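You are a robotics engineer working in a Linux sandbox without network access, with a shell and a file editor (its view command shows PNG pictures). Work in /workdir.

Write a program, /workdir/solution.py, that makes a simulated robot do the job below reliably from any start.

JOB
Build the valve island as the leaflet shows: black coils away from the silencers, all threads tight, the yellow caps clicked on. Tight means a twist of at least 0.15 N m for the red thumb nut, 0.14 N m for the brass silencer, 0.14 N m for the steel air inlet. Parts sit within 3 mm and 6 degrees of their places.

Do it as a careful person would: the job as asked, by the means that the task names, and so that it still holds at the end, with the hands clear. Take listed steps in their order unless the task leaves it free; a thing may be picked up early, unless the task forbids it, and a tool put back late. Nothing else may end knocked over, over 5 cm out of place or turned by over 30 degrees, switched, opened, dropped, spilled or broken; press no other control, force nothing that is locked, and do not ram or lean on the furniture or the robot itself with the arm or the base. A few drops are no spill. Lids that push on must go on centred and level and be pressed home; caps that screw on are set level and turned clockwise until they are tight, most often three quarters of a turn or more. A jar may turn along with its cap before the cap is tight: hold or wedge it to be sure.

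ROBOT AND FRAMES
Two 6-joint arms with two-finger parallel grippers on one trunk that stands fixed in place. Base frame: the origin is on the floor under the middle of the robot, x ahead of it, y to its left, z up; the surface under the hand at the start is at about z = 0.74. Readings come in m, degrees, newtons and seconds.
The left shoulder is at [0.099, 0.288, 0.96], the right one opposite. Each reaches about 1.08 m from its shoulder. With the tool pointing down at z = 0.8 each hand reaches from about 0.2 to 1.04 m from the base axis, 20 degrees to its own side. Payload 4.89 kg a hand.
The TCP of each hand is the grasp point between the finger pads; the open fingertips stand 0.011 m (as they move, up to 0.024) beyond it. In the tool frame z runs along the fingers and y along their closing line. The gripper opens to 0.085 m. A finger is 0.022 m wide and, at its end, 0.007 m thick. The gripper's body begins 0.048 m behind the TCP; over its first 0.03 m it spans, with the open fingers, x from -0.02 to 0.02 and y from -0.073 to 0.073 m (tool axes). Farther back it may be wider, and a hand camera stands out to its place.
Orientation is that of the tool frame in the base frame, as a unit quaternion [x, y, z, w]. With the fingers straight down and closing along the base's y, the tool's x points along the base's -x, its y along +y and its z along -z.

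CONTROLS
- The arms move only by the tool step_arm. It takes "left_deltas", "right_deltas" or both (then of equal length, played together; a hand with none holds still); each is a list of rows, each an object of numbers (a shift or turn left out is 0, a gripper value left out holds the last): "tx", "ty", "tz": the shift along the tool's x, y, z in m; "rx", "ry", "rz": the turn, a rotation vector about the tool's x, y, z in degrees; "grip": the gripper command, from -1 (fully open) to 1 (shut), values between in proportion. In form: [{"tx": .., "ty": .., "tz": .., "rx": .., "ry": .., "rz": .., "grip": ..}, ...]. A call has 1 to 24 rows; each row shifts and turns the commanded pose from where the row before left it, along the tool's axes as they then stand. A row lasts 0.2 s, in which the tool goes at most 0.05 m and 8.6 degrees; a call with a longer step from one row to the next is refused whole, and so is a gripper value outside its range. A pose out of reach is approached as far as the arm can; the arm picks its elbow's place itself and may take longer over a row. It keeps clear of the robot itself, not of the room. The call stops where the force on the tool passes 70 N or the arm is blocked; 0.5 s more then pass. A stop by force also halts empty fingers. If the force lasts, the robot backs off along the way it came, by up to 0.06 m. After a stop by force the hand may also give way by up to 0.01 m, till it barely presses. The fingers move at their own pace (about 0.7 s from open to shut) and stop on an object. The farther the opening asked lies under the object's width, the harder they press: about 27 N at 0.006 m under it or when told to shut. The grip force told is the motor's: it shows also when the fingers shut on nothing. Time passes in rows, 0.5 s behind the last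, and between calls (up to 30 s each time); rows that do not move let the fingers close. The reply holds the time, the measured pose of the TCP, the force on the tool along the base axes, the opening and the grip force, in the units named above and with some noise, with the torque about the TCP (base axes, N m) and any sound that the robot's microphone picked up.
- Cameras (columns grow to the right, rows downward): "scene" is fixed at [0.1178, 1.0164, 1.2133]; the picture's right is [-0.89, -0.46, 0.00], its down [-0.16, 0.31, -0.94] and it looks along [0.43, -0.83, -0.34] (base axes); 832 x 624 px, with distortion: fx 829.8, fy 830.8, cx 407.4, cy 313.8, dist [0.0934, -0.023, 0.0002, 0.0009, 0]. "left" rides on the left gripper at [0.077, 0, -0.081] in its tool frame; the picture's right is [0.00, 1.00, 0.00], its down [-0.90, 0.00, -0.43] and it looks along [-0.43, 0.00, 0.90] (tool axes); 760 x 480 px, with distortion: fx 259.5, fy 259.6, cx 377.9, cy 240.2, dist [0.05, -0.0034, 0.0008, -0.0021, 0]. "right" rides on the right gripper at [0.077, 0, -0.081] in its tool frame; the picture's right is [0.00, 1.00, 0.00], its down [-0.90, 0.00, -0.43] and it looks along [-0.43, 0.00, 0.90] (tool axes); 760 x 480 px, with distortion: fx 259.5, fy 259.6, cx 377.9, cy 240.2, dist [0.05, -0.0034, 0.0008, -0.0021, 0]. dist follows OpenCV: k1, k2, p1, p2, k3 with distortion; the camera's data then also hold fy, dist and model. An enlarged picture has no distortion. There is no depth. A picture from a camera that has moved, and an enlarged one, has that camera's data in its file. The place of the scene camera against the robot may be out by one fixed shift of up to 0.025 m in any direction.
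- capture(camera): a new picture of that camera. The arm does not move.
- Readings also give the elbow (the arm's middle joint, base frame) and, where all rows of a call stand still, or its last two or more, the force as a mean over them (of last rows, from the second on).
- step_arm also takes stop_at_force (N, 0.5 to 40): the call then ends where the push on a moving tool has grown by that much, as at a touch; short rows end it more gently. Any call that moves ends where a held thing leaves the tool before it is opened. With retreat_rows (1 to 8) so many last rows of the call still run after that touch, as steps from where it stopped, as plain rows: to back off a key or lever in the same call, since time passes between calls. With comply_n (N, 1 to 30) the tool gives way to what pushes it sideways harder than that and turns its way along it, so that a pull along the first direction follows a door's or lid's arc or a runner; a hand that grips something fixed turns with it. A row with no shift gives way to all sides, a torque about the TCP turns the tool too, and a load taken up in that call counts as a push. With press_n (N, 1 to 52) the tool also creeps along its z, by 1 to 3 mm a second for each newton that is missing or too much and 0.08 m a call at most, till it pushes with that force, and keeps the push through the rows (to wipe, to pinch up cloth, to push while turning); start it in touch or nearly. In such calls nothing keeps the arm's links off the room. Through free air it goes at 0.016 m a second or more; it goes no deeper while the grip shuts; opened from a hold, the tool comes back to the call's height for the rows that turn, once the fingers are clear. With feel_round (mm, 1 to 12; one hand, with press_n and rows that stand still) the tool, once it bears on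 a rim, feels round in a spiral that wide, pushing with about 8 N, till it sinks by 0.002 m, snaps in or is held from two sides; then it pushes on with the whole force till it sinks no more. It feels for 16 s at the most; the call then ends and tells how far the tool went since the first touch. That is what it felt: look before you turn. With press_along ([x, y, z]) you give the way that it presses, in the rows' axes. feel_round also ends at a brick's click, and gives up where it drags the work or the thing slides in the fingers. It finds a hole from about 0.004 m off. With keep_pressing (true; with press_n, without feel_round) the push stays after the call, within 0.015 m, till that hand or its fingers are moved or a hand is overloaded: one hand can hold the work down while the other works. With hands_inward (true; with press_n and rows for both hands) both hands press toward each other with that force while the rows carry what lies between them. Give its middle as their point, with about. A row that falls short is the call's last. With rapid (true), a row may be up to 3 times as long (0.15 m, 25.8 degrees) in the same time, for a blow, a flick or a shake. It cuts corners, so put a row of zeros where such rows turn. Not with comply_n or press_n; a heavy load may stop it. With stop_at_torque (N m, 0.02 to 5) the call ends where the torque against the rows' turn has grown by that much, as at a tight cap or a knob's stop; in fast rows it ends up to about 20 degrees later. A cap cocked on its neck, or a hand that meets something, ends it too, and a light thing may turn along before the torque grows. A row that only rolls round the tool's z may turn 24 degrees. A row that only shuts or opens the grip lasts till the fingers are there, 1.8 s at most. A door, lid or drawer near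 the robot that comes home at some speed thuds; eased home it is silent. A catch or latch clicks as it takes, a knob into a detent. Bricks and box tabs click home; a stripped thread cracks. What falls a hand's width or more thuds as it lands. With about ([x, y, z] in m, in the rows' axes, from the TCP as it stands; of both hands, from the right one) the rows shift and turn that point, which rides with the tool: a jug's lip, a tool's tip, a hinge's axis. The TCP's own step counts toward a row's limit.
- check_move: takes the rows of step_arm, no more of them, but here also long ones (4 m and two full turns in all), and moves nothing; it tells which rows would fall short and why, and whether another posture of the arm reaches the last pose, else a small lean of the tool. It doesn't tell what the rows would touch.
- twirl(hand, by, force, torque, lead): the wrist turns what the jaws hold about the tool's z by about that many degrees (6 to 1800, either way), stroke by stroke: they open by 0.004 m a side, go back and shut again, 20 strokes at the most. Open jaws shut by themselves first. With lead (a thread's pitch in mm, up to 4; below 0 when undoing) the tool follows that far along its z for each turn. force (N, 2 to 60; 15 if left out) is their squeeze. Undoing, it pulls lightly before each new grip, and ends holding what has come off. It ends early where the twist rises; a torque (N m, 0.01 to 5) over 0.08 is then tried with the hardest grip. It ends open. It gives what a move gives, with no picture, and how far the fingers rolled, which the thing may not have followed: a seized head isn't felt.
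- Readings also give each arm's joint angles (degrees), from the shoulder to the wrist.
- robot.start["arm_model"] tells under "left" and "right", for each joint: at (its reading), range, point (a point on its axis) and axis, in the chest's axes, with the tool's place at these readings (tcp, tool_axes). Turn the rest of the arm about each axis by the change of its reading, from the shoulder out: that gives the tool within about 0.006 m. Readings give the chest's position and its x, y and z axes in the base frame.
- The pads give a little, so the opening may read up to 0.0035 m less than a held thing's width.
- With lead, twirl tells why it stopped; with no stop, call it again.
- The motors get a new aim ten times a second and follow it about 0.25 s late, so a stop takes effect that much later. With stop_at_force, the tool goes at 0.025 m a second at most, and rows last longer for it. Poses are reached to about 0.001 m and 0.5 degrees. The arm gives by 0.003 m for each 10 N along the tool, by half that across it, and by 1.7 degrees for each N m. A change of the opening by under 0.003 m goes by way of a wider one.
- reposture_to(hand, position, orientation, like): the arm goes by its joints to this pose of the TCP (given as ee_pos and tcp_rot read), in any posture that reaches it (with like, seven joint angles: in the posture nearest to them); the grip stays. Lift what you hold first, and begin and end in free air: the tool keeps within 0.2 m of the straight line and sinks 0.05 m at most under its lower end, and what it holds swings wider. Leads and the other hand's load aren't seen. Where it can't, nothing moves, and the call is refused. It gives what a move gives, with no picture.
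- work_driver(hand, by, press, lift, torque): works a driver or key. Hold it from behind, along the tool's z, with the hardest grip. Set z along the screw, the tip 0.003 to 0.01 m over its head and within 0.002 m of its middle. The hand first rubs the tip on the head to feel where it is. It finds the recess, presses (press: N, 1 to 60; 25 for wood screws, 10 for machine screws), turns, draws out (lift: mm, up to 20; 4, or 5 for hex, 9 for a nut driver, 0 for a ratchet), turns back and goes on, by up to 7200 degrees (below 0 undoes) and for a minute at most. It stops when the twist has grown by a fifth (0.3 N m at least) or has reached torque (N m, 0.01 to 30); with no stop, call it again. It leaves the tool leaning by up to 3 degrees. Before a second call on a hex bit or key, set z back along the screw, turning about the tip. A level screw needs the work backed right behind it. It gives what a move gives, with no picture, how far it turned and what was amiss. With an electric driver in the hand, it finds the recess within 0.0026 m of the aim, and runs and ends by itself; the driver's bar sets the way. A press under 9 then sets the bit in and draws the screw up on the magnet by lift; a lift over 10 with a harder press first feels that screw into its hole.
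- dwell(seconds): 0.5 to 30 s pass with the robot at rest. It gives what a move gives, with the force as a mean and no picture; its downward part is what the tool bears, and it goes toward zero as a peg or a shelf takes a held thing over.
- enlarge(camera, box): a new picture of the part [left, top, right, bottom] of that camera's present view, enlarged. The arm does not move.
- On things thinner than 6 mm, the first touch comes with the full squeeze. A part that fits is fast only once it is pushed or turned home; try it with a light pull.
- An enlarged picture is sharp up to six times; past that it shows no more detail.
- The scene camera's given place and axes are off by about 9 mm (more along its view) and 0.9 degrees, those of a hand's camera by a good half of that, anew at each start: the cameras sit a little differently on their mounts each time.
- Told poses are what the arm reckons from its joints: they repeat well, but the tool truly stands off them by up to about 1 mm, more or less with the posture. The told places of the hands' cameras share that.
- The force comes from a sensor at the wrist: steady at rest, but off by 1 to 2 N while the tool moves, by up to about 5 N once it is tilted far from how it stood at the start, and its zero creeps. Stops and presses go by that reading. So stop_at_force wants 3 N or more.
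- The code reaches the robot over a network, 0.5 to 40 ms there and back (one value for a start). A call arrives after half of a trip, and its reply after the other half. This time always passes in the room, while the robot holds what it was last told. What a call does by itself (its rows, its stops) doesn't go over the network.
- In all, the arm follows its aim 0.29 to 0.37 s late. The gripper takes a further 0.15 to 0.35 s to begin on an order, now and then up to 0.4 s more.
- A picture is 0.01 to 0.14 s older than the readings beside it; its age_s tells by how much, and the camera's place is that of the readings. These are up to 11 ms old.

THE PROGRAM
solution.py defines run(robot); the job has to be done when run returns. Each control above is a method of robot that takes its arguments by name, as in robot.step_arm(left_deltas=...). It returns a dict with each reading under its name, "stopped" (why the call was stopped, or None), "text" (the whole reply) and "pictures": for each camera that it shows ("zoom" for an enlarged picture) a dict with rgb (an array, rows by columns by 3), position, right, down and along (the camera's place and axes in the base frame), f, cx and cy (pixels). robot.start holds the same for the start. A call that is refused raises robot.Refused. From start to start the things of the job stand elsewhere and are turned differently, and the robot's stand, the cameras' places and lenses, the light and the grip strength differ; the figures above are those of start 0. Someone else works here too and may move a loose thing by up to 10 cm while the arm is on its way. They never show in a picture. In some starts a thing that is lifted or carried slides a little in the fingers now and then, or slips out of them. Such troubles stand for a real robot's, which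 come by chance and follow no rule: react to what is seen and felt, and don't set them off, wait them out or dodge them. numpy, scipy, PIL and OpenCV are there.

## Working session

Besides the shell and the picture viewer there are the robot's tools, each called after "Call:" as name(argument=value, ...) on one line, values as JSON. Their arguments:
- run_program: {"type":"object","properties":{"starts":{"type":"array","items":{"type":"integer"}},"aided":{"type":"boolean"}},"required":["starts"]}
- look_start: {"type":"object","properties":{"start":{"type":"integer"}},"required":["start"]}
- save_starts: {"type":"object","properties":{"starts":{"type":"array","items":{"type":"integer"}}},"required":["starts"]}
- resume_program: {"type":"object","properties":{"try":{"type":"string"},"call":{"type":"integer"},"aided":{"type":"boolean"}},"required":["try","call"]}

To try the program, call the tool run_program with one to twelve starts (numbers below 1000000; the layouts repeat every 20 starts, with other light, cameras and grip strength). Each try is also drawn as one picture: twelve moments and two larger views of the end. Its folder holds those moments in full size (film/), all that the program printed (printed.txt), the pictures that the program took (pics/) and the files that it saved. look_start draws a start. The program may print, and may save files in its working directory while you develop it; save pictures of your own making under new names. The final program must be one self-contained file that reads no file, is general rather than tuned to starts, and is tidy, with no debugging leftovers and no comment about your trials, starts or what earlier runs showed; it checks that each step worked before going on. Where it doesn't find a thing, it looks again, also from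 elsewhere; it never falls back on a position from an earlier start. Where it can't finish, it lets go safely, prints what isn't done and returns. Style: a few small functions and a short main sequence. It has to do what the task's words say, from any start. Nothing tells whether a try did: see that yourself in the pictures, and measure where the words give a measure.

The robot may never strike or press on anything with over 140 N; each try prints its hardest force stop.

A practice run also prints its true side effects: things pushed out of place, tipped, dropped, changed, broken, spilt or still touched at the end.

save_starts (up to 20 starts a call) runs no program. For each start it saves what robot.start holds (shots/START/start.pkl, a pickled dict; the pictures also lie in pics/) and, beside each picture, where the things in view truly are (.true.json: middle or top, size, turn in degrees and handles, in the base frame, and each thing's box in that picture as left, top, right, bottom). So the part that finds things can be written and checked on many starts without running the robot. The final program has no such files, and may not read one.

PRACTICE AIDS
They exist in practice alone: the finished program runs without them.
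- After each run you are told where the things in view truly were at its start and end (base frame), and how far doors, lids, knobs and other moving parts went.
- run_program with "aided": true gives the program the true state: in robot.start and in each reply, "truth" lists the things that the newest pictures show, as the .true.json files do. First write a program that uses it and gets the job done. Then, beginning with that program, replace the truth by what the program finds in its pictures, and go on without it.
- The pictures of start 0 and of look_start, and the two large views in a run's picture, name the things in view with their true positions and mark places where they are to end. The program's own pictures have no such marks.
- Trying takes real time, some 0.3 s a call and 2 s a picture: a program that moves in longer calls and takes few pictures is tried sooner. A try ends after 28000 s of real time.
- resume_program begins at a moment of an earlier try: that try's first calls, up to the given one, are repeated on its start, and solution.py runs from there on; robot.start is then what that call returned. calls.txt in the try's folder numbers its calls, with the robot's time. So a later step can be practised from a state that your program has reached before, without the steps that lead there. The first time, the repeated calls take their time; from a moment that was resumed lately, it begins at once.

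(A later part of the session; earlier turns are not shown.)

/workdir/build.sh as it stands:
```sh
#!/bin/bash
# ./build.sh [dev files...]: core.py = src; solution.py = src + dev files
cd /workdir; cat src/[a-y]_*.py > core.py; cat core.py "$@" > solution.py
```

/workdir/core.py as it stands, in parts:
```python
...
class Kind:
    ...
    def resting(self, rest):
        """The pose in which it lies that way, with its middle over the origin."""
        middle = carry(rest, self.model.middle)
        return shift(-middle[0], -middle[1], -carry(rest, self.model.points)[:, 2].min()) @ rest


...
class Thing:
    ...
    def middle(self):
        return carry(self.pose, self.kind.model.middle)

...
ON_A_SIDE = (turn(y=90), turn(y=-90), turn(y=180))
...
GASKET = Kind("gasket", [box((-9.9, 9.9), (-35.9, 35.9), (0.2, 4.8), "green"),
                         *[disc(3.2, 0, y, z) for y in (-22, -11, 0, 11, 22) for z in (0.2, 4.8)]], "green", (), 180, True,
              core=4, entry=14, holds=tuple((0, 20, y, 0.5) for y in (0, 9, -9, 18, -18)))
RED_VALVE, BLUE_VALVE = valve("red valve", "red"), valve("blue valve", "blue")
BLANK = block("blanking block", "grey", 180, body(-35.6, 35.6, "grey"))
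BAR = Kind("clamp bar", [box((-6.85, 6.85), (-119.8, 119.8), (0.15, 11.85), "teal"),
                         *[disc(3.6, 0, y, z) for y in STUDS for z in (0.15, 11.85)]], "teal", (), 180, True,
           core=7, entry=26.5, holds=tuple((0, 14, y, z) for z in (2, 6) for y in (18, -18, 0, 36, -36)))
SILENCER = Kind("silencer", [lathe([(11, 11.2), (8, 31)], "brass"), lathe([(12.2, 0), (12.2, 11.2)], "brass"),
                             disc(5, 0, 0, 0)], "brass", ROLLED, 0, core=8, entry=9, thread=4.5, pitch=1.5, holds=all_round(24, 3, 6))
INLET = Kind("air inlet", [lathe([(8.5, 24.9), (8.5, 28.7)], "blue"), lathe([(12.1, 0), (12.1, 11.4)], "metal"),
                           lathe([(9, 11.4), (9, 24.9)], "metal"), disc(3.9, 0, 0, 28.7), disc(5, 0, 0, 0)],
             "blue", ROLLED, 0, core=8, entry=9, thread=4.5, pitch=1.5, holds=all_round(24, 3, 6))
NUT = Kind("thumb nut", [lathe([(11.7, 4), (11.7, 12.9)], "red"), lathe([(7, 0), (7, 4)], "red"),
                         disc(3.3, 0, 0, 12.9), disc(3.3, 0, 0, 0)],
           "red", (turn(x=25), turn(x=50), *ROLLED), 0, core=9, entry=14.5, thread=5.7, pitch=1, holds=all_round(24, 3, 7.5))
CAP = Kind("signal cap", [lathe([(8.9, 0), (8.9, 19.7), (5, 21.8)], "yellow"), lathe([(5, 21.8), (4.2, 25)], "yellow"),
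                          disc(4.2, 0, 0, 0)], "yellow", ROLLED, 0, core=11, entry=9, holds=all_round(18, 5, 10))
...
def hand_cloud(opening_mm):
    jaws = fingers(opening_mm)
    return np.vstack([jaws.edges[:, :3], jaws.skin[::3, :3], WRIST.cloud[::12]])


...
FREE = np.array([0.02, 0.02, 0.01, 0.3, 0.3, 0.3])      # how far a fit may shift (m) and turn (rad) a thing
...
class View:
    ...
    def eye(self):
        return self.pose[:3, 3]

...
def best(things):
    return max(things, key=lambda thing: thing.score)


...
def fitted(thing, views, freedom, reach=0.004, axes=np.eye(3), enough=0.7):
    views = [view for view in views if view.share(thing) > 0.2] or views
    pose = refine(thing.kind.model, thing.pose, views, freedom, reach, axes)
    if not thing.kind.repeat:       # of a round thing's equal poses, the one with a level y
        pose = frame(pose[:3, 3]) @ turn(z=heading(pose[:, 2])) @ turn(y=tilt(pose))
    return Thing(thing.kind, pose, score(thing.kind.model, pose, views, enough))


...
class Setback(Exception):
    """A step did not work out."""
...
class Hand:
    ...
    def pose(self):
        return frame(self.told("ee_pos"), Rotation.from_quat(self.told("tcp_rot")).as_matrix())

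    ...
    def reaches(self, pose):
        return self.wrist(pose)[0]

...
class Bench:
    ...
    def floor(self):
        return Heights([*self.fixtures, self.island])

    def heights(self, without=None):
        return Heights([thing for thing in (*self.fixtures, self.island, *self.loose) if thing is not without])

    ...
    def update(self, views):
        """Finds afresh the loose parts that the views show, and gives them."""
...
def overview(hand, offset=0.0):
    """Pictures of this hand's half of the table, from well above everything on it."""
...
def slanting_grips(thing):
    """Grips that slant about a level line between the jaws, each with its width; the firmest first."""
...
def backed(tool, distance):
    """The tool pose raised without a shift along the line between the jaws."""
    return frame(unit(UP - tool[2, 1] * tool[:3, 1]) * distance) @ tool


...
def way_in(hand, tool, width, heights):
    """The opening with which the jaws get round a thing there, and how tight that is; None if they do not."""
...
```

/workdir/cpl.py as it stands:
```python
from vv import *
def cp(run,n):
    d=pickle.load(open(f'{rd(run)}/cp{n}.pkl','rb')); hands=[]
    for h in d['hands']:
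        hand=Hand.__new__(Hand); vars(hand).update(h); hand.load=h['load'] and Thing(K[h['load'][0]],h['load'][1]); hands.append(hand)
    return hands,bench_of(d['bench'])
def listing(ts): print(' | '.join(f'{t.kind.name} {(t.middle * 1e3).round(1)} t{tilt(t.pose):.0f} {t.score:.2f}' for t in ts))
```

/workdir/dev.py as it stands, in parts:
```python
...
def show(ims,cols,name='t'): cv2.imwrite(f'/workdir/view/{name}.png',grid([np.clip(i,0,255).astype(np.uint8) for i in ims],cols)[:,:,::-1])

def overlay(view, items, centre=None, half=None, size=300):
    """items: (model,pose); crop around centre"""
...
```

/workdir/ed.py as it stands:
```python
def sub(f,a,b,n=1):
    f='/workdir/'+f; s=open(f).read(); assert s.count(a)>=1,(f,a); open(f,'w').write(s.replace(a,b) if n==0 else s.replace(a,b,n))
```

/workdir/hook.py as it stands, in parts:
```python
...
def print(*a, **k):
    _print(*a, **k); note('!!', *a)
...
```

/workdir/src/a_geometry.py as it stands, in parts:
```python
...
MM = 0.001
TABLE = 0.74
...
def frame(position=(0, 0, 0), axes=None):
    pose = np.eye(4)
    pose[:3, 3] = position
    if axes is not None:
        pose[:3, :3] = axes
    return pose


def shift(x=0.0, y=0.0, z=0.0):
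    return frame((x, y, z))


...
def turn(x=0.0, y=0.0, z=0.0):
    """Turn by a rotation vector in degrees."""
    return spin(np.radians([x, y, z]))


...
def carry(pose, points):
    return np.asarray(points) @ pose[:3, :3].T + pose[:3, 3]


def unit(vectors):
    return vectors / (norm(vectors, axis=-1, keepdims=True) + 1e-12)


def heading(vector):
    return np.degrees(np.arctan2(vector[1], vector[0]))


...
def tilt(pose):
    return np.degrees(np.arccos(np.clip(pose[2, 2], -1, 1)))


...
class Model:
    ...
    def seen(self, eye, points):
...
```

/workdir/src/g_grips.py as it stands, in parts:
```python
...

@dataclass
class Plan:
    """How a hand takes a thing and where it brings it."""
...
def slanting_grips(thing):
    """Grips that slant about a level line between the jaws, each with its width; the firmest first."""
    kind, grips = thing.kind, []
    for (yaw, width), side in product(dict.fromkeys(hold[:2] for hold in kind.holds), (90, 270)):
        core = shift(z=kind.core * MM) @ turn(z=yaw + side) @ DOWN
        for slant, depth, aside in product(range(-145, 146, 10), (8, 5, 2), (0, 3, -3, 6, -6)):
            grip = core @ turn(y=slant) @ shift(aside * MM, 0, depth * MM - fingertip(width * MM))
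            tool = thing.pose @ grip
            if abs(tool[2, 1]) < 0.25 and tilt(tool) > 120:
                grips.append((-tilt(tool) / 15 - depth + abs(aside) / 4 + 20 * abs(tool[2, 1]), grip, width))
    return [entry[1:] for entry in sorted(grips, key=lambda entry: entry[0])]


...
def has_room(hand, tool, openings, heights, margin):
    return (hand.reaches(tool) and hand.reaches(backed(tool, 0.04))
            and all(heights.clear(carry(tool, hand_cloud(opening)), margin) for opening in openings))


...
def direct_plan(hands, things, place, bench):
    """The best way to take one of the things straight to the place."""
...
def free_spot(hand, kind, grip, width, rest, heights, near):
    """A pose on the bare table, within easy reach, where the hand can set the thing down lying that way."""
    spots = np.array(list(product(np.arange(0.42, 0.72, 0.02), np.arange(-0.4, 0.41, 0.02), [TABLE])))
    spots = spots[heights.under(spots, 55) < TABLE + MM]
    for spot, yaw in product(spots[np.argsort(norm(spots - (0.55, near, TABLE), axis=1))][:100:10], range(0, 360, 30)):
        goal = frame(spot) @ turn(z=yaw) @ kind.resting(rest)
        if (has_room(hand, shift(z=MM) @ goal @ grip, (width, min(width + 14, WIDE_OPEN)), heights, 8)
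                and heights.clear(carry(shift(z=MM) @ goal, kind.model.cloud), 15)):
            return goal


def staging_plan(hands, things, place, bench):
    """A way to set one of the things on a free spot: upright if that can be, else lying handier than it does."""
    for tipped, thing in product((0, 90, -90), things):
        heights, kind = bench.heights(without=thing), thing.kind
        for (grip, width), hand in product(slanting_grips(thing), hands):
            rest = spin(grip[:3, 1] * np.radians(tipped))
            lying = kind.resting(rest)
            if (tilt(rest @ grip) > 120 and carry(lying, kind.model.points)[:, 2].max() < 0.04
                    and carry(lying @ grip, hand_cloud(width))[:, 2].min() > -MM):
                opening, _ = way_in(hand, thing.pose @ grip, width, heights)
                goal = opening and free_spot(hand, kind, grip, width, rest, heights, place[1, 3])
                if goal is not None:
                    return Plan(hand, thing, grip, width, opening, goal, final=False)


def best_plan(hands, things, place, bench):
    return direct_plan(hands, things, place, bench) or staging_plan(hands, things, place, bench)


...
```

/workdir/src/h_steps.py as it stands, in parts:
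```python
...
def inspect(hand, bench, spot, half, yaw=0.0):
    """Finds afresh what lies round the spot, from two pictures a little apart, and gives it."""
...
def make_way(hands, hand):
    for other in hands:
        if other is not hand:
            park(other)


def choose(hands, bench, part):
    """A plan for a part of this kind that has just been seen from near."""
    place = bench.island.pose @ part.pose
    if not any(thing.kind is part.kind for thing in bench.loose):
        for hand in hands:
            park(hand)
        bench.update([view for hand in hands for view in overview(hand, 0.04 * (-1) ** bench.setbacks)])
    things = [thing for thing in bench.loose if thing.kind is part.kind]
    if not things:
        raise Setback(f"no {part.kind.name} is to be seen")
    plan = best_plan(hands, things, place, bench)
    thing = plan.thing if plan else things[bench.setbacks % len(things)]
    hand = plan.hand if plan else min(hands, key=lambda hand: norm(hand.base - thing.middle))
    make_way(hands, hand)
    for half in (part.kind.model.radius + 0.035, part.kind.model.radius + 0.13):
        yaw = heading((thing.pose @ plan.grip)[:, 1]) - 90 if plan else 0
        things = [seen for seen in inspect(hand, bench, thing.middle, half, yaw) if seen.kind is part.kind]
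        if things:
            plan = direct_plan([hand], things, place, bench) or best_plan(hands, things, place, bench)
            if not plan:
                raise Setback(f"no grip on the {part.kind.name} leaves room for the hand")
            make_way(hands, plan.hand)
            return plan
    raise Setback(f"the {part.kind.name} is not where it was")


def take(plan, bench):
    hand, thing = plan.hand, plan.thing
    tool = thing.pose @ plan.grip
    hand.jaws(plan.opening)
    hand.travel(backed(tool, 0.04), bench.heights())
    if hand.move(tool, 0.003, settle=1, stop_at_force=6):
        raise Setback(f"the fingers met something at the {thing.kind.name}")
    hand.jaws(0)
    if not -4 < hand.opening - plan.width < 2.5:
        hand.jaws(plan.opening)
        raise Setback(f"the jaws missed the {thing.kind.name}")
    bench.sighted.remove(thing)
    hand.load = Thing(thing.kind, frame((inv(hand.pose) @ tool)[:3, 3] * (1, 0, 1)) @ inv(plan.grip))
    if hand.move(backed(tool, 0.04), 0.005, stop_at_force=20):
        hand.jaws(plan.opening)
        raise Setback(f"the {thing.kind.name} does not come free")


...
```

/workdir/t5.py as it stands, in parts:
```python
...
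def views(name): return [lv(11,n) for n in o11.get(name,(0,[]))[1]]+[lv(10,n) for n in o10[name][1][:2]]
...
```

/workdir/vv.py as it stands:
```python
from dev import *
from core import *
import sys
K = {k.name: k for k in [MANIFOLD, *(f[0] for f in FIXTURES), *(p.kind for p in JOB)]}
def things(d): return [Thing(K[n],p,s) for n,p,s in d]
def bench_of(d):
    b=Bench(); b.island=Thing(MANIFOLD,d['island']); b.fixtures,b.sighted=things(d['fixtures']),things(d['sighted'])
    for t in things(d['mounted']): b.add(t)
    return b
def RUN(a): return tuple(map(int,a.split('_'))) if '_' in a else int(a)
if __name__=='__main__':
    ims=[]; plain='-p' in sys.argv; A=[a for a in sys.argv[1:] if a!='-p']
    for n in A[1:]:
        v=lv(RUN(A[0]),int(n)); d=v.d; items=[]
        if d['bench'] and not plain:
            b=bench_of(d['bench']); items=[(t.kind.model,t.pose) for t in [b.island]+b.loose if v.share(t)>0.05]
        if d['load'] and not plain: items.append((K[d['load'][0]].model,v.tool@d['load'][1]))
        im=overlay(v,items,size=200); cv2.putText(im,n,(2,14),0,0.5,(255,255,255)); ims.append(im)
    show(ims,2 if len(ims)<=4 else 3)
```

```bash
cd /workdir; sed -n '/step 14/,$p' runs/018_start4/notes.txt | cut -c1-120 | head -70; echo; grep -B30 -A6 'step 3' runs/018_start0/notes.txt | cut -c1-120 | grep 'take\|!!\|=='; echo; grep 'take\|!! S\|==' runs/018_start11/notes.txt | head -30
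```

```text
== cp453 t=992 cpu=107 v93 step 14 thumb nut
take right v94 [ 840.16 -226.14  754.51] t1 s0.93 w24/38 slant 0 
aim v95 load 0.96 [-0.18  0.07 -0.08] pitch -0.2 island 0.72 [-0.39  0.63] 0.05
left [-0.28 -0.48  5.95] False
confirm 0.73 0.94 [0.02 0.11 5.7 ]
== cp478 t=1026 cpu=108 v97 screw thumb nut -0.11
height 0.71 0.92 [ 0.03 -0.    5.79]
    483 twirl 720 0.8464 : 720.0 strokes: 7
height 0.71 0.92 [ 0.04 -0.    3.53]
    486 twirl 720 0.8437 : 720.0 strokes: 6
height 0.66 0.91 [0.05 0.   1.56]
    489 twirl 419 0.8428 : 419.0 strokes: 4
height 0.66 0.88 [ 0.01 -0.01  0.69]
== cp492 t=1176 cpu=110 v101 step 15 thumb nut
take right v102 [ 880.33 -273.22  749.4 ] t31 s0.87 w24/32 slant 35 STAGE
take right v104 [ 521.23 -139.24  746.35] t1 s0.92 w24/38 slant 0 
aim v105 load 0.91 [0.15 0.1  0.06] pitch -0.0 island 0.84 [0.8 0.3] -0.10
left [-0.12 -0.43  5.56] False
confirm 0.7 0.92 [ 0.11 -0.12  5.7 ]
== cp531 t=1236 cpu=112 v107 screw thumb nut 0.11
height 0.71 0.94 [ 0.05 -0.    5.54]
    536 twirl 720 0.846 : 720.0 strokes: 6
height 0.88 0.89 [ 0.02 -0.01  3.64]
    539 twirl 720 0.8447 : 720.0 strokes: 6
height 0.72 0.91 [ 0.01 -0.01  1.66]
    542 twirl 452 0.8429 : 452.0 strokes: 4
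height 0.74 0.93 [-0.03 -0.05  0.22]
== cp545 t=1379 cpu=114 v111 screw thumb nut 0.11
height 0.8 0.95 [0.04 0.   0.14]
    551 twirl 720 0.8426 : 290.0 strokes: 4 stopped: TIGHT
height 0.75 0.9 [ 0.   -0.03 -0.52]
== cp554 t=1419 cpu=114 v113 screw thumb nut -0.11
height 0.71 0.93 [0.06 0.01 0.38]
    560 twirl 720 0.8423 : 219.0 strokes: 4 stopped: it turns too hard, or the strokes slip, at about 0.17 N m
height 0.68 0.89 [-0.01 -0.01 -0.15]
    563 twirl 720 0.8412 : 60.0 strokes: 2 stopped: TIGHT
height 0.8 0.9 [ 0.06 -0.01 -0.54]
== cp566 t=1481 cpu=115 v116 screw thumb nut 0.11
height 0.7 0.95 [-0.01  0.02 -0.56]
    572 twirl 720 0.8419 : 20.0 strokes: 2 stopped: TIGHT
height 0.76 0.92 [ 0.01 -0.01 -0.5 ]
== cp575 t=1505 cpu=116 v118 screw thumb nut -0.11
height 0.77 0.91 [ 0.05 -0.01 -0.43]
    581 twirl 720 0.8421 : 1.0 strokes: 2 stopped: TIGHT
height 0.7 0.91 [ 0.07 -0.01 -0.44]
== cp584 t=1528 cpu=117 v120 step 16 signal cap
take right v121 [810.36 -48.99 752.13] t0 s0.76 w18/32 slant 0 
aim v122 load 0.68 [0.05 0.06 0.09] pitch 0.2 island 0.75 [0.13 0.15] -0.05
left [ 0.49  0.11 -0.21] True
confirm 0.86 0.7 [0.38 0.64 0.  ]
== cp606 t=1559 cpu=119 v124 step 17 signal cap
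take right v125 [874.51 -65.76 752.6 ] t0 s0.77 w18/32 slant 0 
aim v126 load 0.74 [-0.25  0.11  0.35] pitch 0.5 island 0.72 [ 0.23 -0.46] -0.08
left [-0.16  0.31  0.3 ] True
confirm 0.7 0.68 [0.03 0.57 0.  ]
== cp630 t=1591 cpu=120 v128 step 18 signal cap
take right v129 [ 806.61 -437.46  752.17] t0 s0.76 w18/32 slant 0 
aim v130 load 0.72 [-0.5   0.08 -0.05] pitch 0.2 island 0.73 [-0.08  0.43] 0.02
left [ 0.58  0.16 -0.13] True
confirm 0.76 0.71 [0.39 0.21 0.  ]
== cp656 t=1629 cpu=121 v132 step 19 signal cap
take right v133 [ 590.5  -348.44  748.76] t91 s0.80 w18/32 slant 55 STAGE
take right v135 [479.83 -79.38 752.06] t0 s0.78 w18/32 slant 0 
aim v136 load 0.77 [-0.34  0.11 -0.05] pitch 0.6 island 0.73 [ 0.29 -0.5 ] -0.03
left [ 0.31 -0.08 -0.15] True
confirm 0.7 0.68 [0.58 0.12 0.  ]
END

== cp122 t=301 cpu=47 v37 screw air inlet 0.0
== cp133 t=402 cpu=48 v40 step 2 silencer
take left v41 [ 464.55 -223.89  750.54] t100 s0.74 w24/38 slant 105 STAGE
take left v43 [562.67  -0.41 751.03] t103 s0.82 w24/38 slant 105 STAGE
take left v45 [563.19  -0.65 750.91] t103 s0.82 w24/38 slant 105 STAGE
take left v47 [563.62  -0.05 750.76] t103 s0.82 w24/38 slant 105 STAGE
!! Setback: the silencer does not stand up.
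== cp205 t=553 cpu=57 v48 step 2 silencer
take left v49 [563.66   0.67 750.86] t103 s0.82 w24/38 slant 105 STAGE
take left v51 [563.79  -0.03 750.93] t103 s0.81 w24/38 slant 105 STAGE
take left v53 [563.28   0.1  750.54] t103 s0.82 w24/38 slant 105 STAGE
take left v55 [562.65  -0.26 751.59] t104 s0.81 w24/36 slant 45 STAGE
!! Setback: the silencer does not stand up.
== cp278 t=710 cpu=68 v56 step 2 silencer
take left v57 [558.65  -0.15 755.47] t0 s0.77 w24/38 slant 0 
== cp302 t=744 cpu=71 v60 screw silencer 0.07
== cp314 t=842 cpu=72 v63 step 3 gasket
take left v64 [565.01 319.92 758.5 ] t0 s0.87 w20/28 slant 0 
== cp337 t=878 cpu=76 v67 step 4 gasket
take left v68 [564.92 470.07 759.23] t0 s0.85 w20/34 slant 0 

== cp61 t=109 cpu=42 v26 step 0 silencer
take right v27 [ 718.69 -150.62  755.47] t0 s0.78 w24/38 slant 0 
== cp81 t=167 cpu=46 v30 screw silencer -0.07
== cp92 t=264 cpu=47 v33 step 1 air inlet
take right v34 [ 658.77 -498.99  753.98] t0 s0.76 w24/38 slant 0 
== cp118 t=301 cpu=50 v37 screw air inlet 0.0
== cp129 t=399 cpu=50 v40 step 2 silencer
take right v41 [ 962.3  -308.75  751.12] t100 s0.74 w24/38 slant 105 STAGE
take left v43 [521.82 -40.13 751.34] t105 s0.81 w24/38 slant 105 STAGE
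!! Setback: the silencer slipped out of the left hand.
== cp161 t=464 cpu=54 v44 step 2 silencer
take left v45 [517.37 -42.1  750.58] t100 s0.75 w24/38 slant 95 STAGE
take left v47 [522.62 -40.23 751.25] t104 s0.80 w24/38 slant 105 STAGE
take left v49 [523.73 -40.68 751.18] t104 s0.82 w24/38 slant 105 STAGE
take left v51 [522.39 -40.79 750.75] t105 s0.80 w24/38 slant 105 STAGE
!! Setback: the silencer does not stand up.
== cp233 t=600 cpu=61 v52 step 2 silencer
take left v53 [523.69 -40.05 751.41] t104 s0.81 w24/38 slant 105 STAGE
take left v55 [523.14 -40.46 751.14] t105 s0.81 w24/38 slant 105 STAGE
take left v57 [524.16 -40.33 751.1 ] t104 s0.82 w24/38 slant 105 STAGE
take left v59 [524.07 -40.6  751.39] t105 s0.82 w24/38 slant 105 STAGE
!! Setback: the silencer does not stand up.
== cp305 t=745 cpu=68 v60 step 2 silencer
take left v61 [522.75 -40.11 750.88] t104 s0.81 w24/38 slant 105 STAGE
take left v63 [523.73 -40.22 751.14] t104 s0.81 w24/38 slant 105 STAGE
take left v65 [523.28 -40.43 750.84] t104 s0.81 w24/38 slant 105 STAGE
take left v67 [523.48 -40.15 751.14] t105 s0.82 w24/38 slant 105 STAGE
!! Setback: the silencer does not stand up.
== cp377 t=890 cpu=75 v68 step 2 silencer
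take left v69 [524.23 -40.21 751.04] t104 s0.81 w24/38 slant 105 STAGE
```

View /workdir/runs/018_start4/film.png

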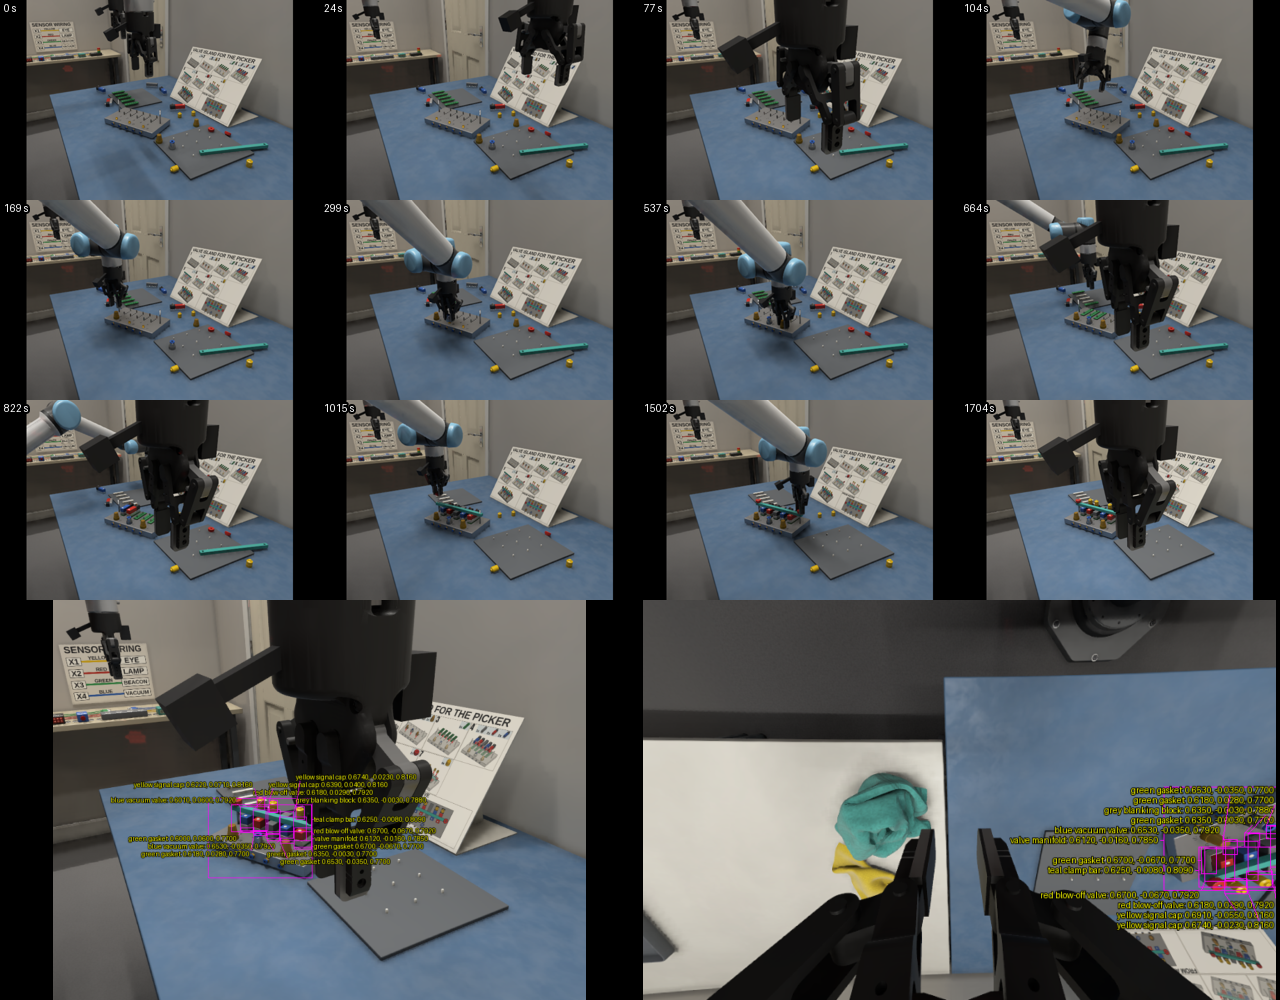

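```bash
cd /workdir && cat > t12.py <<'E'
from cpl import *
hands,b=cp((18,11),233)
t=[t for t in b.loose if t.kind is SILENCER][0]; print(t.middle, tilt(t.pose), heading(t.pose[:,2]), hands[0].base)
H=b.heights(without=t)
for yaw in range(0,360,30):
    th=Thing(SILENCER, frame(t.middle)@turn(z=yaw-heading(t.pose[:,2]))@frame(-t.middle)@t.pose); o=f'{yaw:3d}'
    G=[(g,w) for g,w in slanting_grips(th) if tilt(g)>120]
    for h in hands:
        r=[(g,w) for g,w in G if h.reaches(th.pose@g) and h.reaches(backed(th.pose@g,.04))]
        ok=[(g,w) for g,w in r if way_in(h,th.pose@g,w,H)[0]]
        fin=[(g,w) for g,w in ok if carry(th.kind.resting(np.eye(4))@g,hand_cloud(w))[:,2].min()>-MM]
        o+=f' | {h.side} grips {len(G)} reach {len(r)} room {len(ok)} stand {len(fin)} {sorted({round(180-tilt(g)) for g,w in fin})}'
    print(o)
E
python t12.py; python vv.py 18_11 41 43 45 47
```

```text
[ 0.52   -0.04    0.7522] 89.99999999999999 -1.4033418597069752e-14 [0.0599 0.4199 0.9599]
  0 | left grips 90 reach 90 room 38 stand 3 [45, 55] | right grips 90 reach 75 room 38 stand 3 [45, 55]
 30 | left grips 90 reach 90 room 30 stand 3 [45, 55] | right grips 90 reach 45 room 20 stand 1 [45]
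 60 | left grips 90 reach 90 room 48 stand 5 [35, 45, 55] | right grips 90 reach 90 room 48 stand 5 [35, 45, 55]
 90 | left grips 90 reach 60 room 40 stand 4 [45, 55] | right grips 90 reach 90 room 48 stand 5 [35, 45, 55]
120 | left grips 90 reach 30 room 22 stand 2 [55] | right grips 90 reach 90 room 48 stand 5 [35, 45, 55]
150 | left grips 90 reach 15 room 11 stand 2 [55] | right grips 90 reach 60 room 40 stand 4 [45, 55]
180 | left grips 90 reach 30 room 22 stand 2 [55] | right grips 90 reach 30 room 22 stand 2 [55]
210 | left grips 90 reach 60 room 40 stand 4 [45, 55] | right grips 90 reach 15 room 11 stand 2 [55]
240 | left grips 90 reach 90 room 48 stand 5 [35, 45, 55] | right grips 90 reach 30 room 22 stand 2 [55]
270 | left grips 90 reach 90 room 48 stand 5 [35, 45, 55] | right grips 90 reach 60 room 40 stand 4 [45, 55]
300 | left grips 90 reach 89 room 48 stand 5 [35, 45, 55] | right grips 90 reach 90 room 48 stand 5 [35, 45, 55]
330 | left grips 90 reach 45 room 28 stand 2 [35, 45] | right grips 90 reach 90 room 48 stand 5 [35, 45, 55]
```

View /workdir/view/t.png

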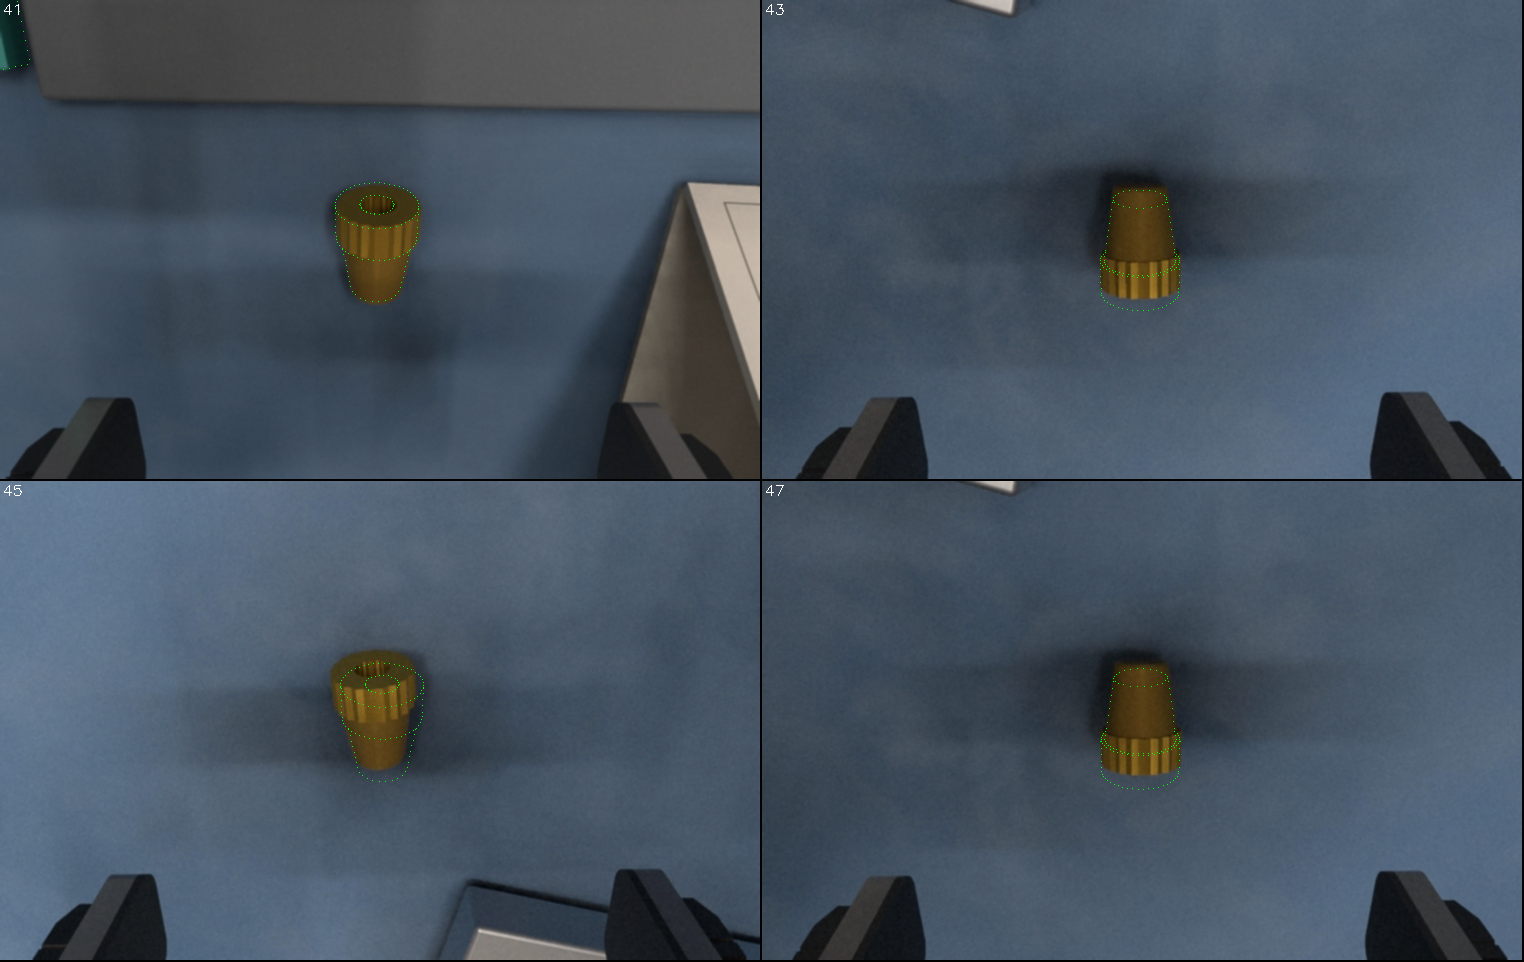

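```bash
cd /workdir && python - <<'E'
from ed import sub
f='src/g_grips.py'
sub(f,"(8, 5, 2), (0, 3, -3, 6, -6))","(8, 5, 2), (0, 1.5, -1.5, 3, -3, 6, -6))")
sub(f,"has_room(hand, shift(z=MM) @ goal @ grip,","has_room(hand, shift(z=DROP) @ goal @ grip,")
sub(f,"[:, 2].min() > -MM):","[:, 2].min() > -DROP):")
sub(f,"@dataclass\nclass Plan","DROP = 0.003                    # how far above the table a thing may be let go, if the fingers touch down first\n\n\n@dataclass\nclass Plan")
E
./build.sh hook.py; cat > t12.py <<'E'
from cpl import *
import time
hands,b=cp((18,11),233)
b.sighted=[t for t in b.sighted if t.kind is not SILENCER and abs(t.middle[0]-.52)>.1]
F=b.floor()
for kind,rests in ((SILENCER,[turn(y=103),turn(y=106),turn(y=180)]),(INLET,[turn(y=90),turn(y=101),turn(y=180)]),(CAP,[turn(y=90),turn(y=93)]),(NUT,[turn(y=50),turn(y=90),turn(y=180)]),(RED_VALVE,ON_A_SIDE),(BLANK,ON_A_SIDE),(GASKET,[turn(y=90)]),(BAR,[turn(y=90)])):
  for rest in rests:
    o=''; t0=time.time()
    for yaw in range(0,360,60):
        th=Thing(kind, shift(.52,-.2,TABLE-0.001)@turn(z=yaw)@kind.resting(rest))
        p=staging_plan(hands,[th],b.island.pose,b)
        o+=' -' if not p else f' {p.hand.side[0]}:{180-tilt(th.pose@p.grip):.0f}/{180-tilt(p.goal@p.grip):.0f}>t{tilt(p.goal):.0f}'
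    print(kind.name,round(tilt(rest)),o,f'{(time.time()-t0)/6:.1f}s')
E
python t12.py; grep -B3 -A3 '!!' runs/018_start3/notes.txt | cut -c1-120;  grep -B2 -A3 'slipped' runs/018_start0/notes.txt | cut -c1-120; grep -h 'heard' runs/018*/log.txt | grep -v snap | cut -c1-250
```

```text
silencer 103  r:58/45>t0 l:48/55>t0 r:48/55>t0 l:2/15>t90 l:48/55>t0 r:48/55>t0 0.4s
silencer 106  l:1/15>t90 l:1/15>t90 l:1/15>t90 l:1/15>t90 l:1/15>t90 l:1/15>t90 0.7s
silencer 180  l:45/45>t90 r:45/45>t90 r:45/45>t90 l:45/45>t90 r:45/45>t90 r:45/45>t90 0.9s
air inlet 90  l:35/55>t0 l:35/55>t0 l:35/55>t0 l:35/55>t0 l:35/55>t0 r:35/55>t0 0.4s
air inlet 101  l:46/55>t0 l:46/55>t0 r:46/55>t0 l:4/15>t90 l:46/55>t0 r:46/55>t0 0.4s
air inlet 180  l:45/45>t90 r:45/45>t90 r:45/45>t90 l:45/45>t90 r:45/45>t90 r:45/45>t90 0.9s
signal cap 90  r:55/35>t0 l:55/35>t0 r:55/35>t0 l:35/55>t0 l:55/35>t0 r:55/35>t0 0.4s
signal cap 93  r:58/35>t0 l:58/35>t0 r:58/35>t0 l:38/55>t0 l:58/35>t0 r:58/35>t0 0.4s
thumb nut 50  l:5/45>t0 l:5/45>t0 l:5/45>t0 l:5/45>t0 l:5/45>t0 l:5/45>t0 0.3s
thumb nut 90  l:35/55>t0 l:35/55>t0 l:35/55>t0 l:35/55>t0 l:35/55>t0 r:35/55>t0 0.3s
thumb nut 180  - - - - - - 5.0s
red valve 90  r:55/35>t0 l:55/35>t0 r:55/35>t0 l:35/55>t0 l:55/35>t0 r:55/35>t0 0.2s
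red valve 90  l:35/55>t0 l:55/35>t0 r:55/35>t0 r:55/35>t0 l:55/35>t0 r:55/35>t0 0.2s
red valve 180  l:45/45>t90 l:45/45>t90 r:45/45>t90 l:45/45>t90 l:45/45>t90 r:45/45>t90 0.2s
blanking block 90  r:55/35>t0 l:55/35>t0 r:55/35>t0 l:35/55>t0 l:55/35>t0 r:55/35>t0 0.2s
blanking block 90  l:35/55>t0 l:55/35>t0 r:55/35>t0 r:55/35>t0 l:55/35>t0 r:55/35>t0 0.2s
blanking block 180  l:45/45>t90 l:45/45>t90 r:45/45>t90 l:45/45>t90 l:45/45>t90 r:45/45>t90 0.3s
gasket 90  - - - - - - 0.1s
clamp bar 90  - - - - - - 0.1s
height 0.65 0.65 [0.04 0.18 0.53]
== cp164 t=536 cpu=60 v47 step 3 gasket
take left v48 [715.1  370.41 758.59] t0 s0.83 w20/28 slant 0 
!! Setback: the gasket slipped out of the left hand.
== cp178 t=559 cpu=64 v49 step 3 gasket
take left v50 [715.   370.9  759.29] t0 s0.83 w20/34 slant 0 
aim v51 load 0.87 [-0.21  0.2   1.15] pitch 1.3 island 0.89 [ 0.65 -1.27] -0.07
--
confirm 0.87 0.86 [ 0.18 -0.61 -0.  ]
== cp292 t=749 cpu=95 v69 step 8 blue valve
take right v70 [525.53 233.5  759.49] t0 s0.72 w72/85 slant 0 
!! Setback: the jaws missed the blue valve.
== cp306 t=775 cpu=96 v71 step 8 blue valve
take right v72 [470.77 188.48 759.7 ] t2 s0.77 w72/85 slant 0 
aim v73 load 0.82 [ 0.46  0.24 -0.55] pitch -1.3 island 0.76 [-0.5  -0.64] -0.01
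--
confirm 0.85 0.85 [-0.35  0.35 -0.  ]
== cp400 t=921 cpu=111 v87 step 12 red valve
take left v88 [896.96 277.2  758.76] t0 s0.80 w72/84 slant 5 STAGE
!! Setback: the red valve slipped out of the left hand.
== cp415 t=945 cpu=113 v89 step 12 red valve
take left v92 [745.02 282.54 767.5 ] t2 s0.55 w72/85 slant 0 
!! Setback: the jaws missed the red valve.
== cp435 t=973 cpu=115 v93 step 12 red valve
take left v94 [736.52 281.79 769.53] t7 s0.51 w20/32 slant 5 STAGE
take left v96 [500.19  61.44 759.17] t1 s0.78 w72/85 slant 0 
take right v146 [ 802.49 -188.85  753.14] t0 s0.74 w18/32 slant 0 
    782 step_arm 0 0.8883 heard: thud stopped in row 10 (right hand): the held thing left the tool; the commanded pose i
!! Setback: the signal cap slipped out of the right hand.
== cp783 t=1927 cpu=128 v147 step 19 signal cap
take right v150 [677.16  28.66 752.26] t0 s0.66 w18/32 slant 0 
aim v151 load 0.57 [ 0.11 -0.08 -0.14] pitch 1.0 island 0.73 [ 0.08 -0.1 ] 0.08
782 1925.9 r step_arm n=10  pos [589.3 181.2 888.3] F [0.2, -0.5, -0.9] M [0.05, 0.03, -0.03] open 0.0 | heard: thud stopped in row 10 (right hand): the held thing left the tool; the commanded pose is now the measured one
```

```bash
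cd /workdir && sed -n '400,440p' runs/018_start3/log.txt | cut -c1-150 | awk '{print $1,$2,$3,$4,$5,$6,$7,$8,$9,$10,$11,$12,$13,$14,$15,$16,$17,$18,$19,$20}' | sed -n '8,36p'; python vv.py 18_3 90 92 93 94
```

```text
407 picture v088                 
408 930.9 l step_arm n=1 pos [896.4 276.2 866.8] F [0.1, -0.4, 1.2] M [0.06, 0.03, -0.01] open 85.1 |
409 931.8 l step_arm n=1 pos [898. 277.2 867.9] F [0.4, -0.8, 0.6] M [0.11, 0.06, -0.01] open 85.1 |
410 933.2 l step_arm n=4 pos [896.7 277.3 801.2] F [0.0, -0.7, 1.1] M [0.1, 0.01, 0.0] open 85.1 |
411 936.8 l step_arm n=15 {'stop_at_force': 6} pos [898.2 277.4 761.9] F [0.1, -0.7, 1.6] M [0.1, 0.0, 0.0] open
412 938.6 l step_arm n=1 pos [898.3 277.3 762.1] F [0.5, -0.3, 1.8] M [0.08, 0.05, 0.01] open 72.1 |
413 941.0 l step_arm n=9 {'stop_at_force': 20} pos [896.3 276.8 801.5] F [0.4, -0.1, -0.2] M [0.03, 0.05, -0.01] open
414 943.5 l step_arm n=8 pos [554.9 277.1 800.5] F [-0.1, -0.5, 1.0] M [0.05, 0.0, -0.01] open 0.0 |
415 944.9 l step_arm n=4 pos [555.2 276.9 850.1] F [0.1, -0.2, 0.6] M [0.03, 0.02, -0.02] open 0.0 |
416 946.9 l step_arm n=1 pos [555.3 276.9 850. ] F [-0.1, -0.3, 0.8] M [0.03, -0.01, 0.0] open 85.1
417 947.7 l step_arm n=1 pos [555.6 277. 868.2] F [0.1, -0.6, 0.7] M [0.09, 0.02, 0.0] open 85.1 |
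418 948.7 l step_arm n=2 pos [552.6 347.4 868.1] F [0.5, -0.6, 1.6] M [0.09, 0.07, 0.0] open 85.1 |
419 949.9 l step_arm n=3 pos [552.8 346. 868.1] F [0.3, -0.4, 0.8] M [0.04, 0.07, 0.0] open 85.1 |
420 picture v089                 
421 951.4 l step_arm n=4 pos [553.8 277.6 867.7] F [0.1, -0.1, 1.3] M [0.02, 0.04, 0.0] open 85.1 |
422 picture v090                 
423 952.9 l step_arm n=1 pos [553.8 277.8 867.6] F [0.0, 0.0, 0.6] M [0.01, 0.01, 0.0] open 85.1 |
424 954.0 l step_arm n=2 pos [553.4 278. 915.4] F [0.4, -0.3, 0.6] M [0.04, 0.05, 0.0] open 85.1 |
425 955.4 l step_arm n=4 pos [553. 346.3 915.4] F [0.5, -0.6, 0.9] M [0.1, 0.06, 0.01] open 85.1 |
426 picture v091                 
427 956.8 l step_arm n=4 pos [553.7 277.1 915.2] F [0.4, 0.1, 0.9] M [-0.03, 0.1, 0.0] open 85.1 |
428 picture v092                 
429 958.9 l step_arm n=1 pos [553.6 277.1 915.2] F [0.5, -0.1, 0.8] M [0.02, 0.11, 0.01] open 85.1 |
430 963.8 l step_arm n=21 pos [745. 285. 914.7] F [-0.2, -0.6, 0.8] M [0.08, -0.01, 0.02] open 85.1 |
431 965.4 l step_arm n=5 pos [744.7 283.9 815.8] F [0.0, -0.2, 1.3] M [0.05, 0.02, 0.01] open 85.1 |
432 969.0 l step_arm n=15 {'stop_at_force': 6} pos [745.7 282. 775.5] F [-0.1, 0.0, 1.2] M [0.01, 0.02, -0.01] open
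433 970.8 l step_arm n=1 pos [745.5 282. 775.4] F [0.3, 0.1, 1.2] M [0.02, 0.05, -0.02] open 78.8 |
434 971.8 l step_arm n=1 pos [745.5 282.1 775.4] F [0.1, -0.1, 1.0] M [0.04, 0.04, -0.02] open 85.1 |
435 973.2 l step_arm n=4 pos [745. 284.2 824.6] F [0.4, -0.2, 0.7] M [0.04, 0.06, 0.0] open 85.1 |
```

View /workdir/view/t.png

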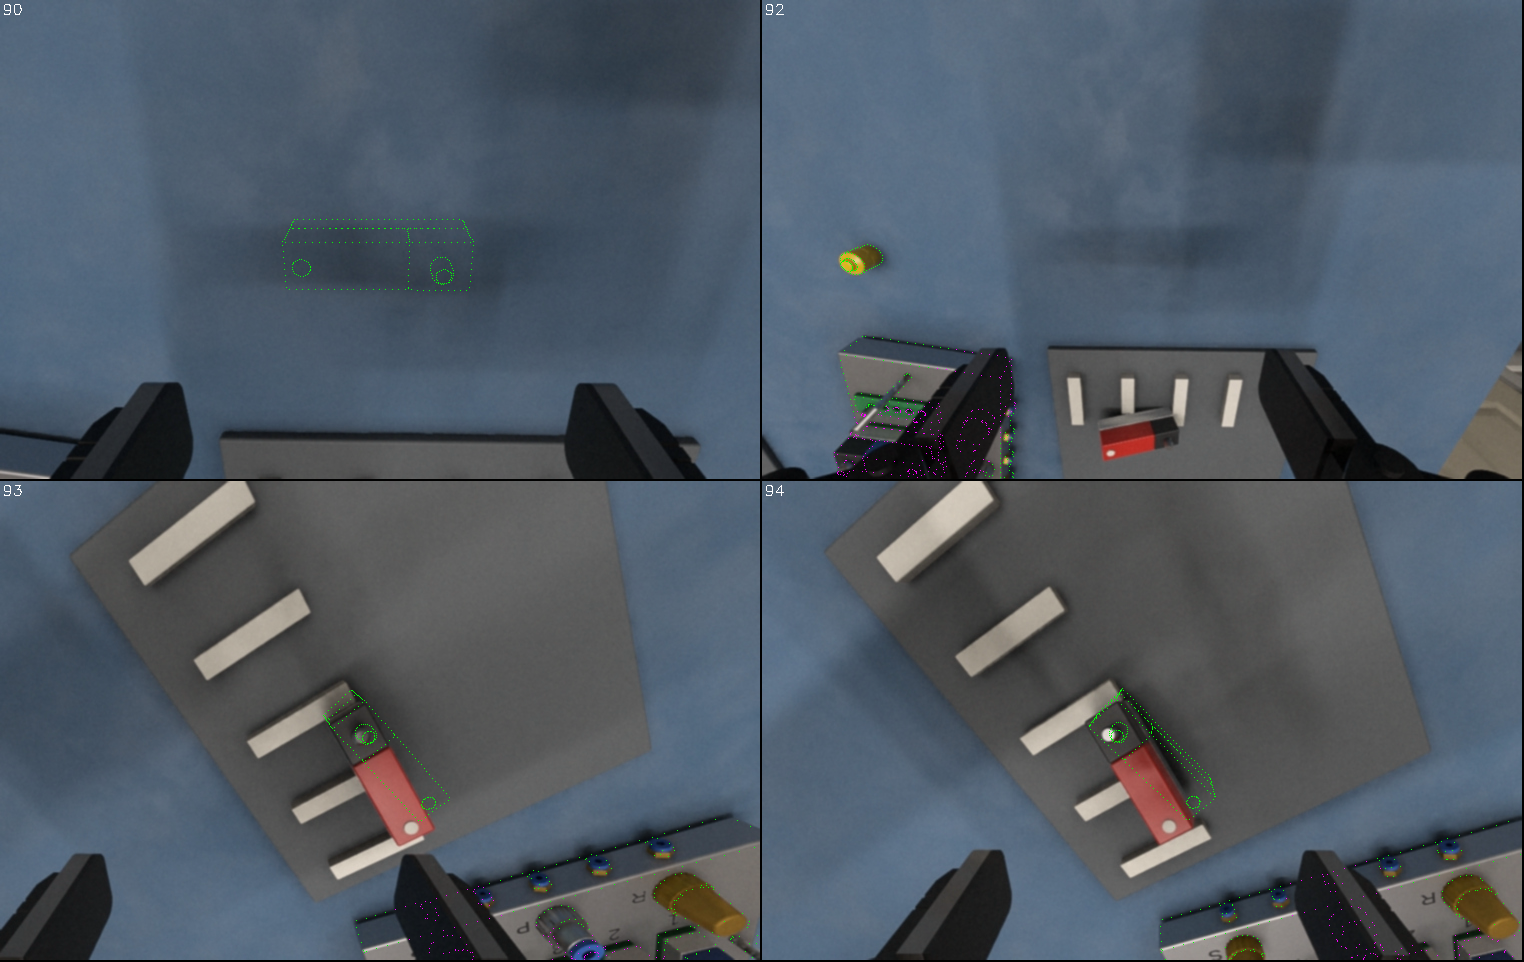

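```bash
cd /workdir && python - <<'E'
from ed import sub
f='src/g_grips.py'
sub(f,"(8, 5, 2), (0, 1.5, -1.5, 3, -3, 6, -6))","(8, 5, 2, 0), (0, 1.5, -1.5, 3, -3, 6, -6))")
sub(f,"product((0, 90, -90), things)","product((0, 12, -12, 90, -90), things)")
f='src/h_steps.py'
s=open(f).read()
a=s.index('def choose('); b=s.index('def take(')
s=s[:a]+'''def candidates(hands, bench, kind):
    """The loose parts of this kind; if none is known, the whole table is searched anew."""
    if not any(thing.kind is kind for thing in bench.loose):
        make_way(hands, None)
        bench.update([view for hand in hands for view in overview(hand, 0.04 * (-1) ** bench.setbacks)])
    things = [thing for thing in bench.loose if thing.kind is kind]
    if not things:
        raise Setback(f"no {kind.name} is to be seen")
    return things


def choose(hands, bench, part):
    """A plan for a part of this kind that has just been seen from near."""
    kind, place = part.kind, bench.island.pose @ part.pose
    for _ in range(5):
        things = candidates(hands, bench, kind)
        plan = best_plan(hands, things, place, bench)
        spot = (plan.thing if plan else things[bench.setbacks % len(things)]).middle
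        hand = plan.hand if plan else min(hands, key=lambda hand: norm(hand.base - spot))
        yaw = heading((plan.thing.pose @ plan.grip)[:, 1]) - 90 if plan else 90 * bench.setbacks
        make_way(hands, hand)
        things = [seen for seen in inspect(hand, bench, spot, kind.model.radius + 0.035, yaw) if seen.kind is kind]
        near = [thing for thing in things if norm((thing.middle - spot)[:2]) < 0.03]
        if near:
            plan = direct_plan([hand], near, place, bench) or best_plan(hands, near, place, bench)
            if not plan:
                raise Setback(f"no grip on the {kind.name} leaves room for the hand")
            make_way(hands, plan.hand)
            return plan
        if not things:
            inspect(hand, bench, spot, kind.model.radius + 0.13, yaw)
    raise Setback(f"the {kind.name} is not where it seemed to be")


'''+s[b:]
open(f,'w').write(s)
E
./build.sh hook.py; python t12.py | grep -v 'valve\|block'; cat > t13.py <<'E'
from cpl import *
import time
vs=[lv((18,3),n) for n in (94,93)]
b=bench_of(vs[0].d['bench']); new=b.update(vs); listing(new)
t=[t for t in new if t.kind is RED_VALVE][0]
def polished(thing, views):
    for _ in range(3):
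        mid=thing.middle
        moves=[frame(mid)@turn(*(s*a))@frame(-mid) for a in np.eye(3)*8 for s in (1,-1)]+[frame(unit(views[0].eye-mid)*s) for s in (.004,-.004)]
        r=best([thing]+[fitted(Thing(thing.kind,m@thing.pose),views,FREE,0.003) for m in moves])
        listing([r])
        if r.score<thing.score+0.02: return r
        thing=r
    return thing
t0=time.time(); p=polished(t,vs); print(time.time()-t0)
show([overlay(v,[(t.kind.model,q.pose)],p.middle,0.06,380) for q in (t,p) for v in vs],4)
E
python t13.py
```

```text
silencer 103  r:58/45>t0 l:48/55>t0 r:48/55>t0 l:38/53>t12 l:48/55>t0 r:48/55>t0 0.6s
silencer 106  r:51/43>t12 l:51/43>t12 r:51/43>t12 l:41/53>t12 l:51/43>t12 r:51/43>t12 1.1s
silencer 180  l:45/45>t90 r:45/45>t90 r:45/45>t90 l:45/45>t90 r:45/45>t90 r:45/45>t90 2.3s
air inlet 90  l:35/55>t0 l:35/55>t0 l:35/55>t0 l:35/55>t0 l:35/55>t0 r:35/55>t0 0.4s
air inlet 101  l:46/55>t0 l:46/55>t0 r:46/55>t0 l:36/53>t12 l:46/55>t0 r:46/55>t0 0.6s
air inlet 180  l:45/45>t90 r:45/45>t90 r:45/45>t90 l:45/45>t90 r:45/45>t90 r:45/45>t90 2.5s
signal cap 90  r:55/35>t0 l:55/35>t0 r:55/35>t0 l:35/55>t0 l:55/35>t0 r:55/35>t0 0.5s
signal cap 93  r:58/35>t0 l:58/35>t0 r:58/35>t0 l:38/55>t0 l:58/35>t0 r:58/35>t0 0.5s
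thumb nut 50  l:5/45>t0 l:5/45>t0 l:5/45>t0 l:5/45>t0 l:5/45>t0 l:5/45>t0 0.4s
thumb nut 90  l:35/55>t0 l:35/55>t0 l:35/55>t0 l:35/55>t0 l:35/55>t0 r:35/55>t0 0.4s
thumb nut 180  l:35/55>t90 l:35/55>t90 l:35/55>t90 l:35/55>t90 l:35/55>t90 r:35/55>t90 7.7s
gasket 90  - - - - - - 0.2s
clamp bar 90  - - - - - - 0.2s
red valve [736.3 281.3 768.7] t5 0.47
red valve [736.7 280.5 774.6] t14 0.72
red valve [736.7 280.5 774.7] t14 0.72
0.43924951553344727
```

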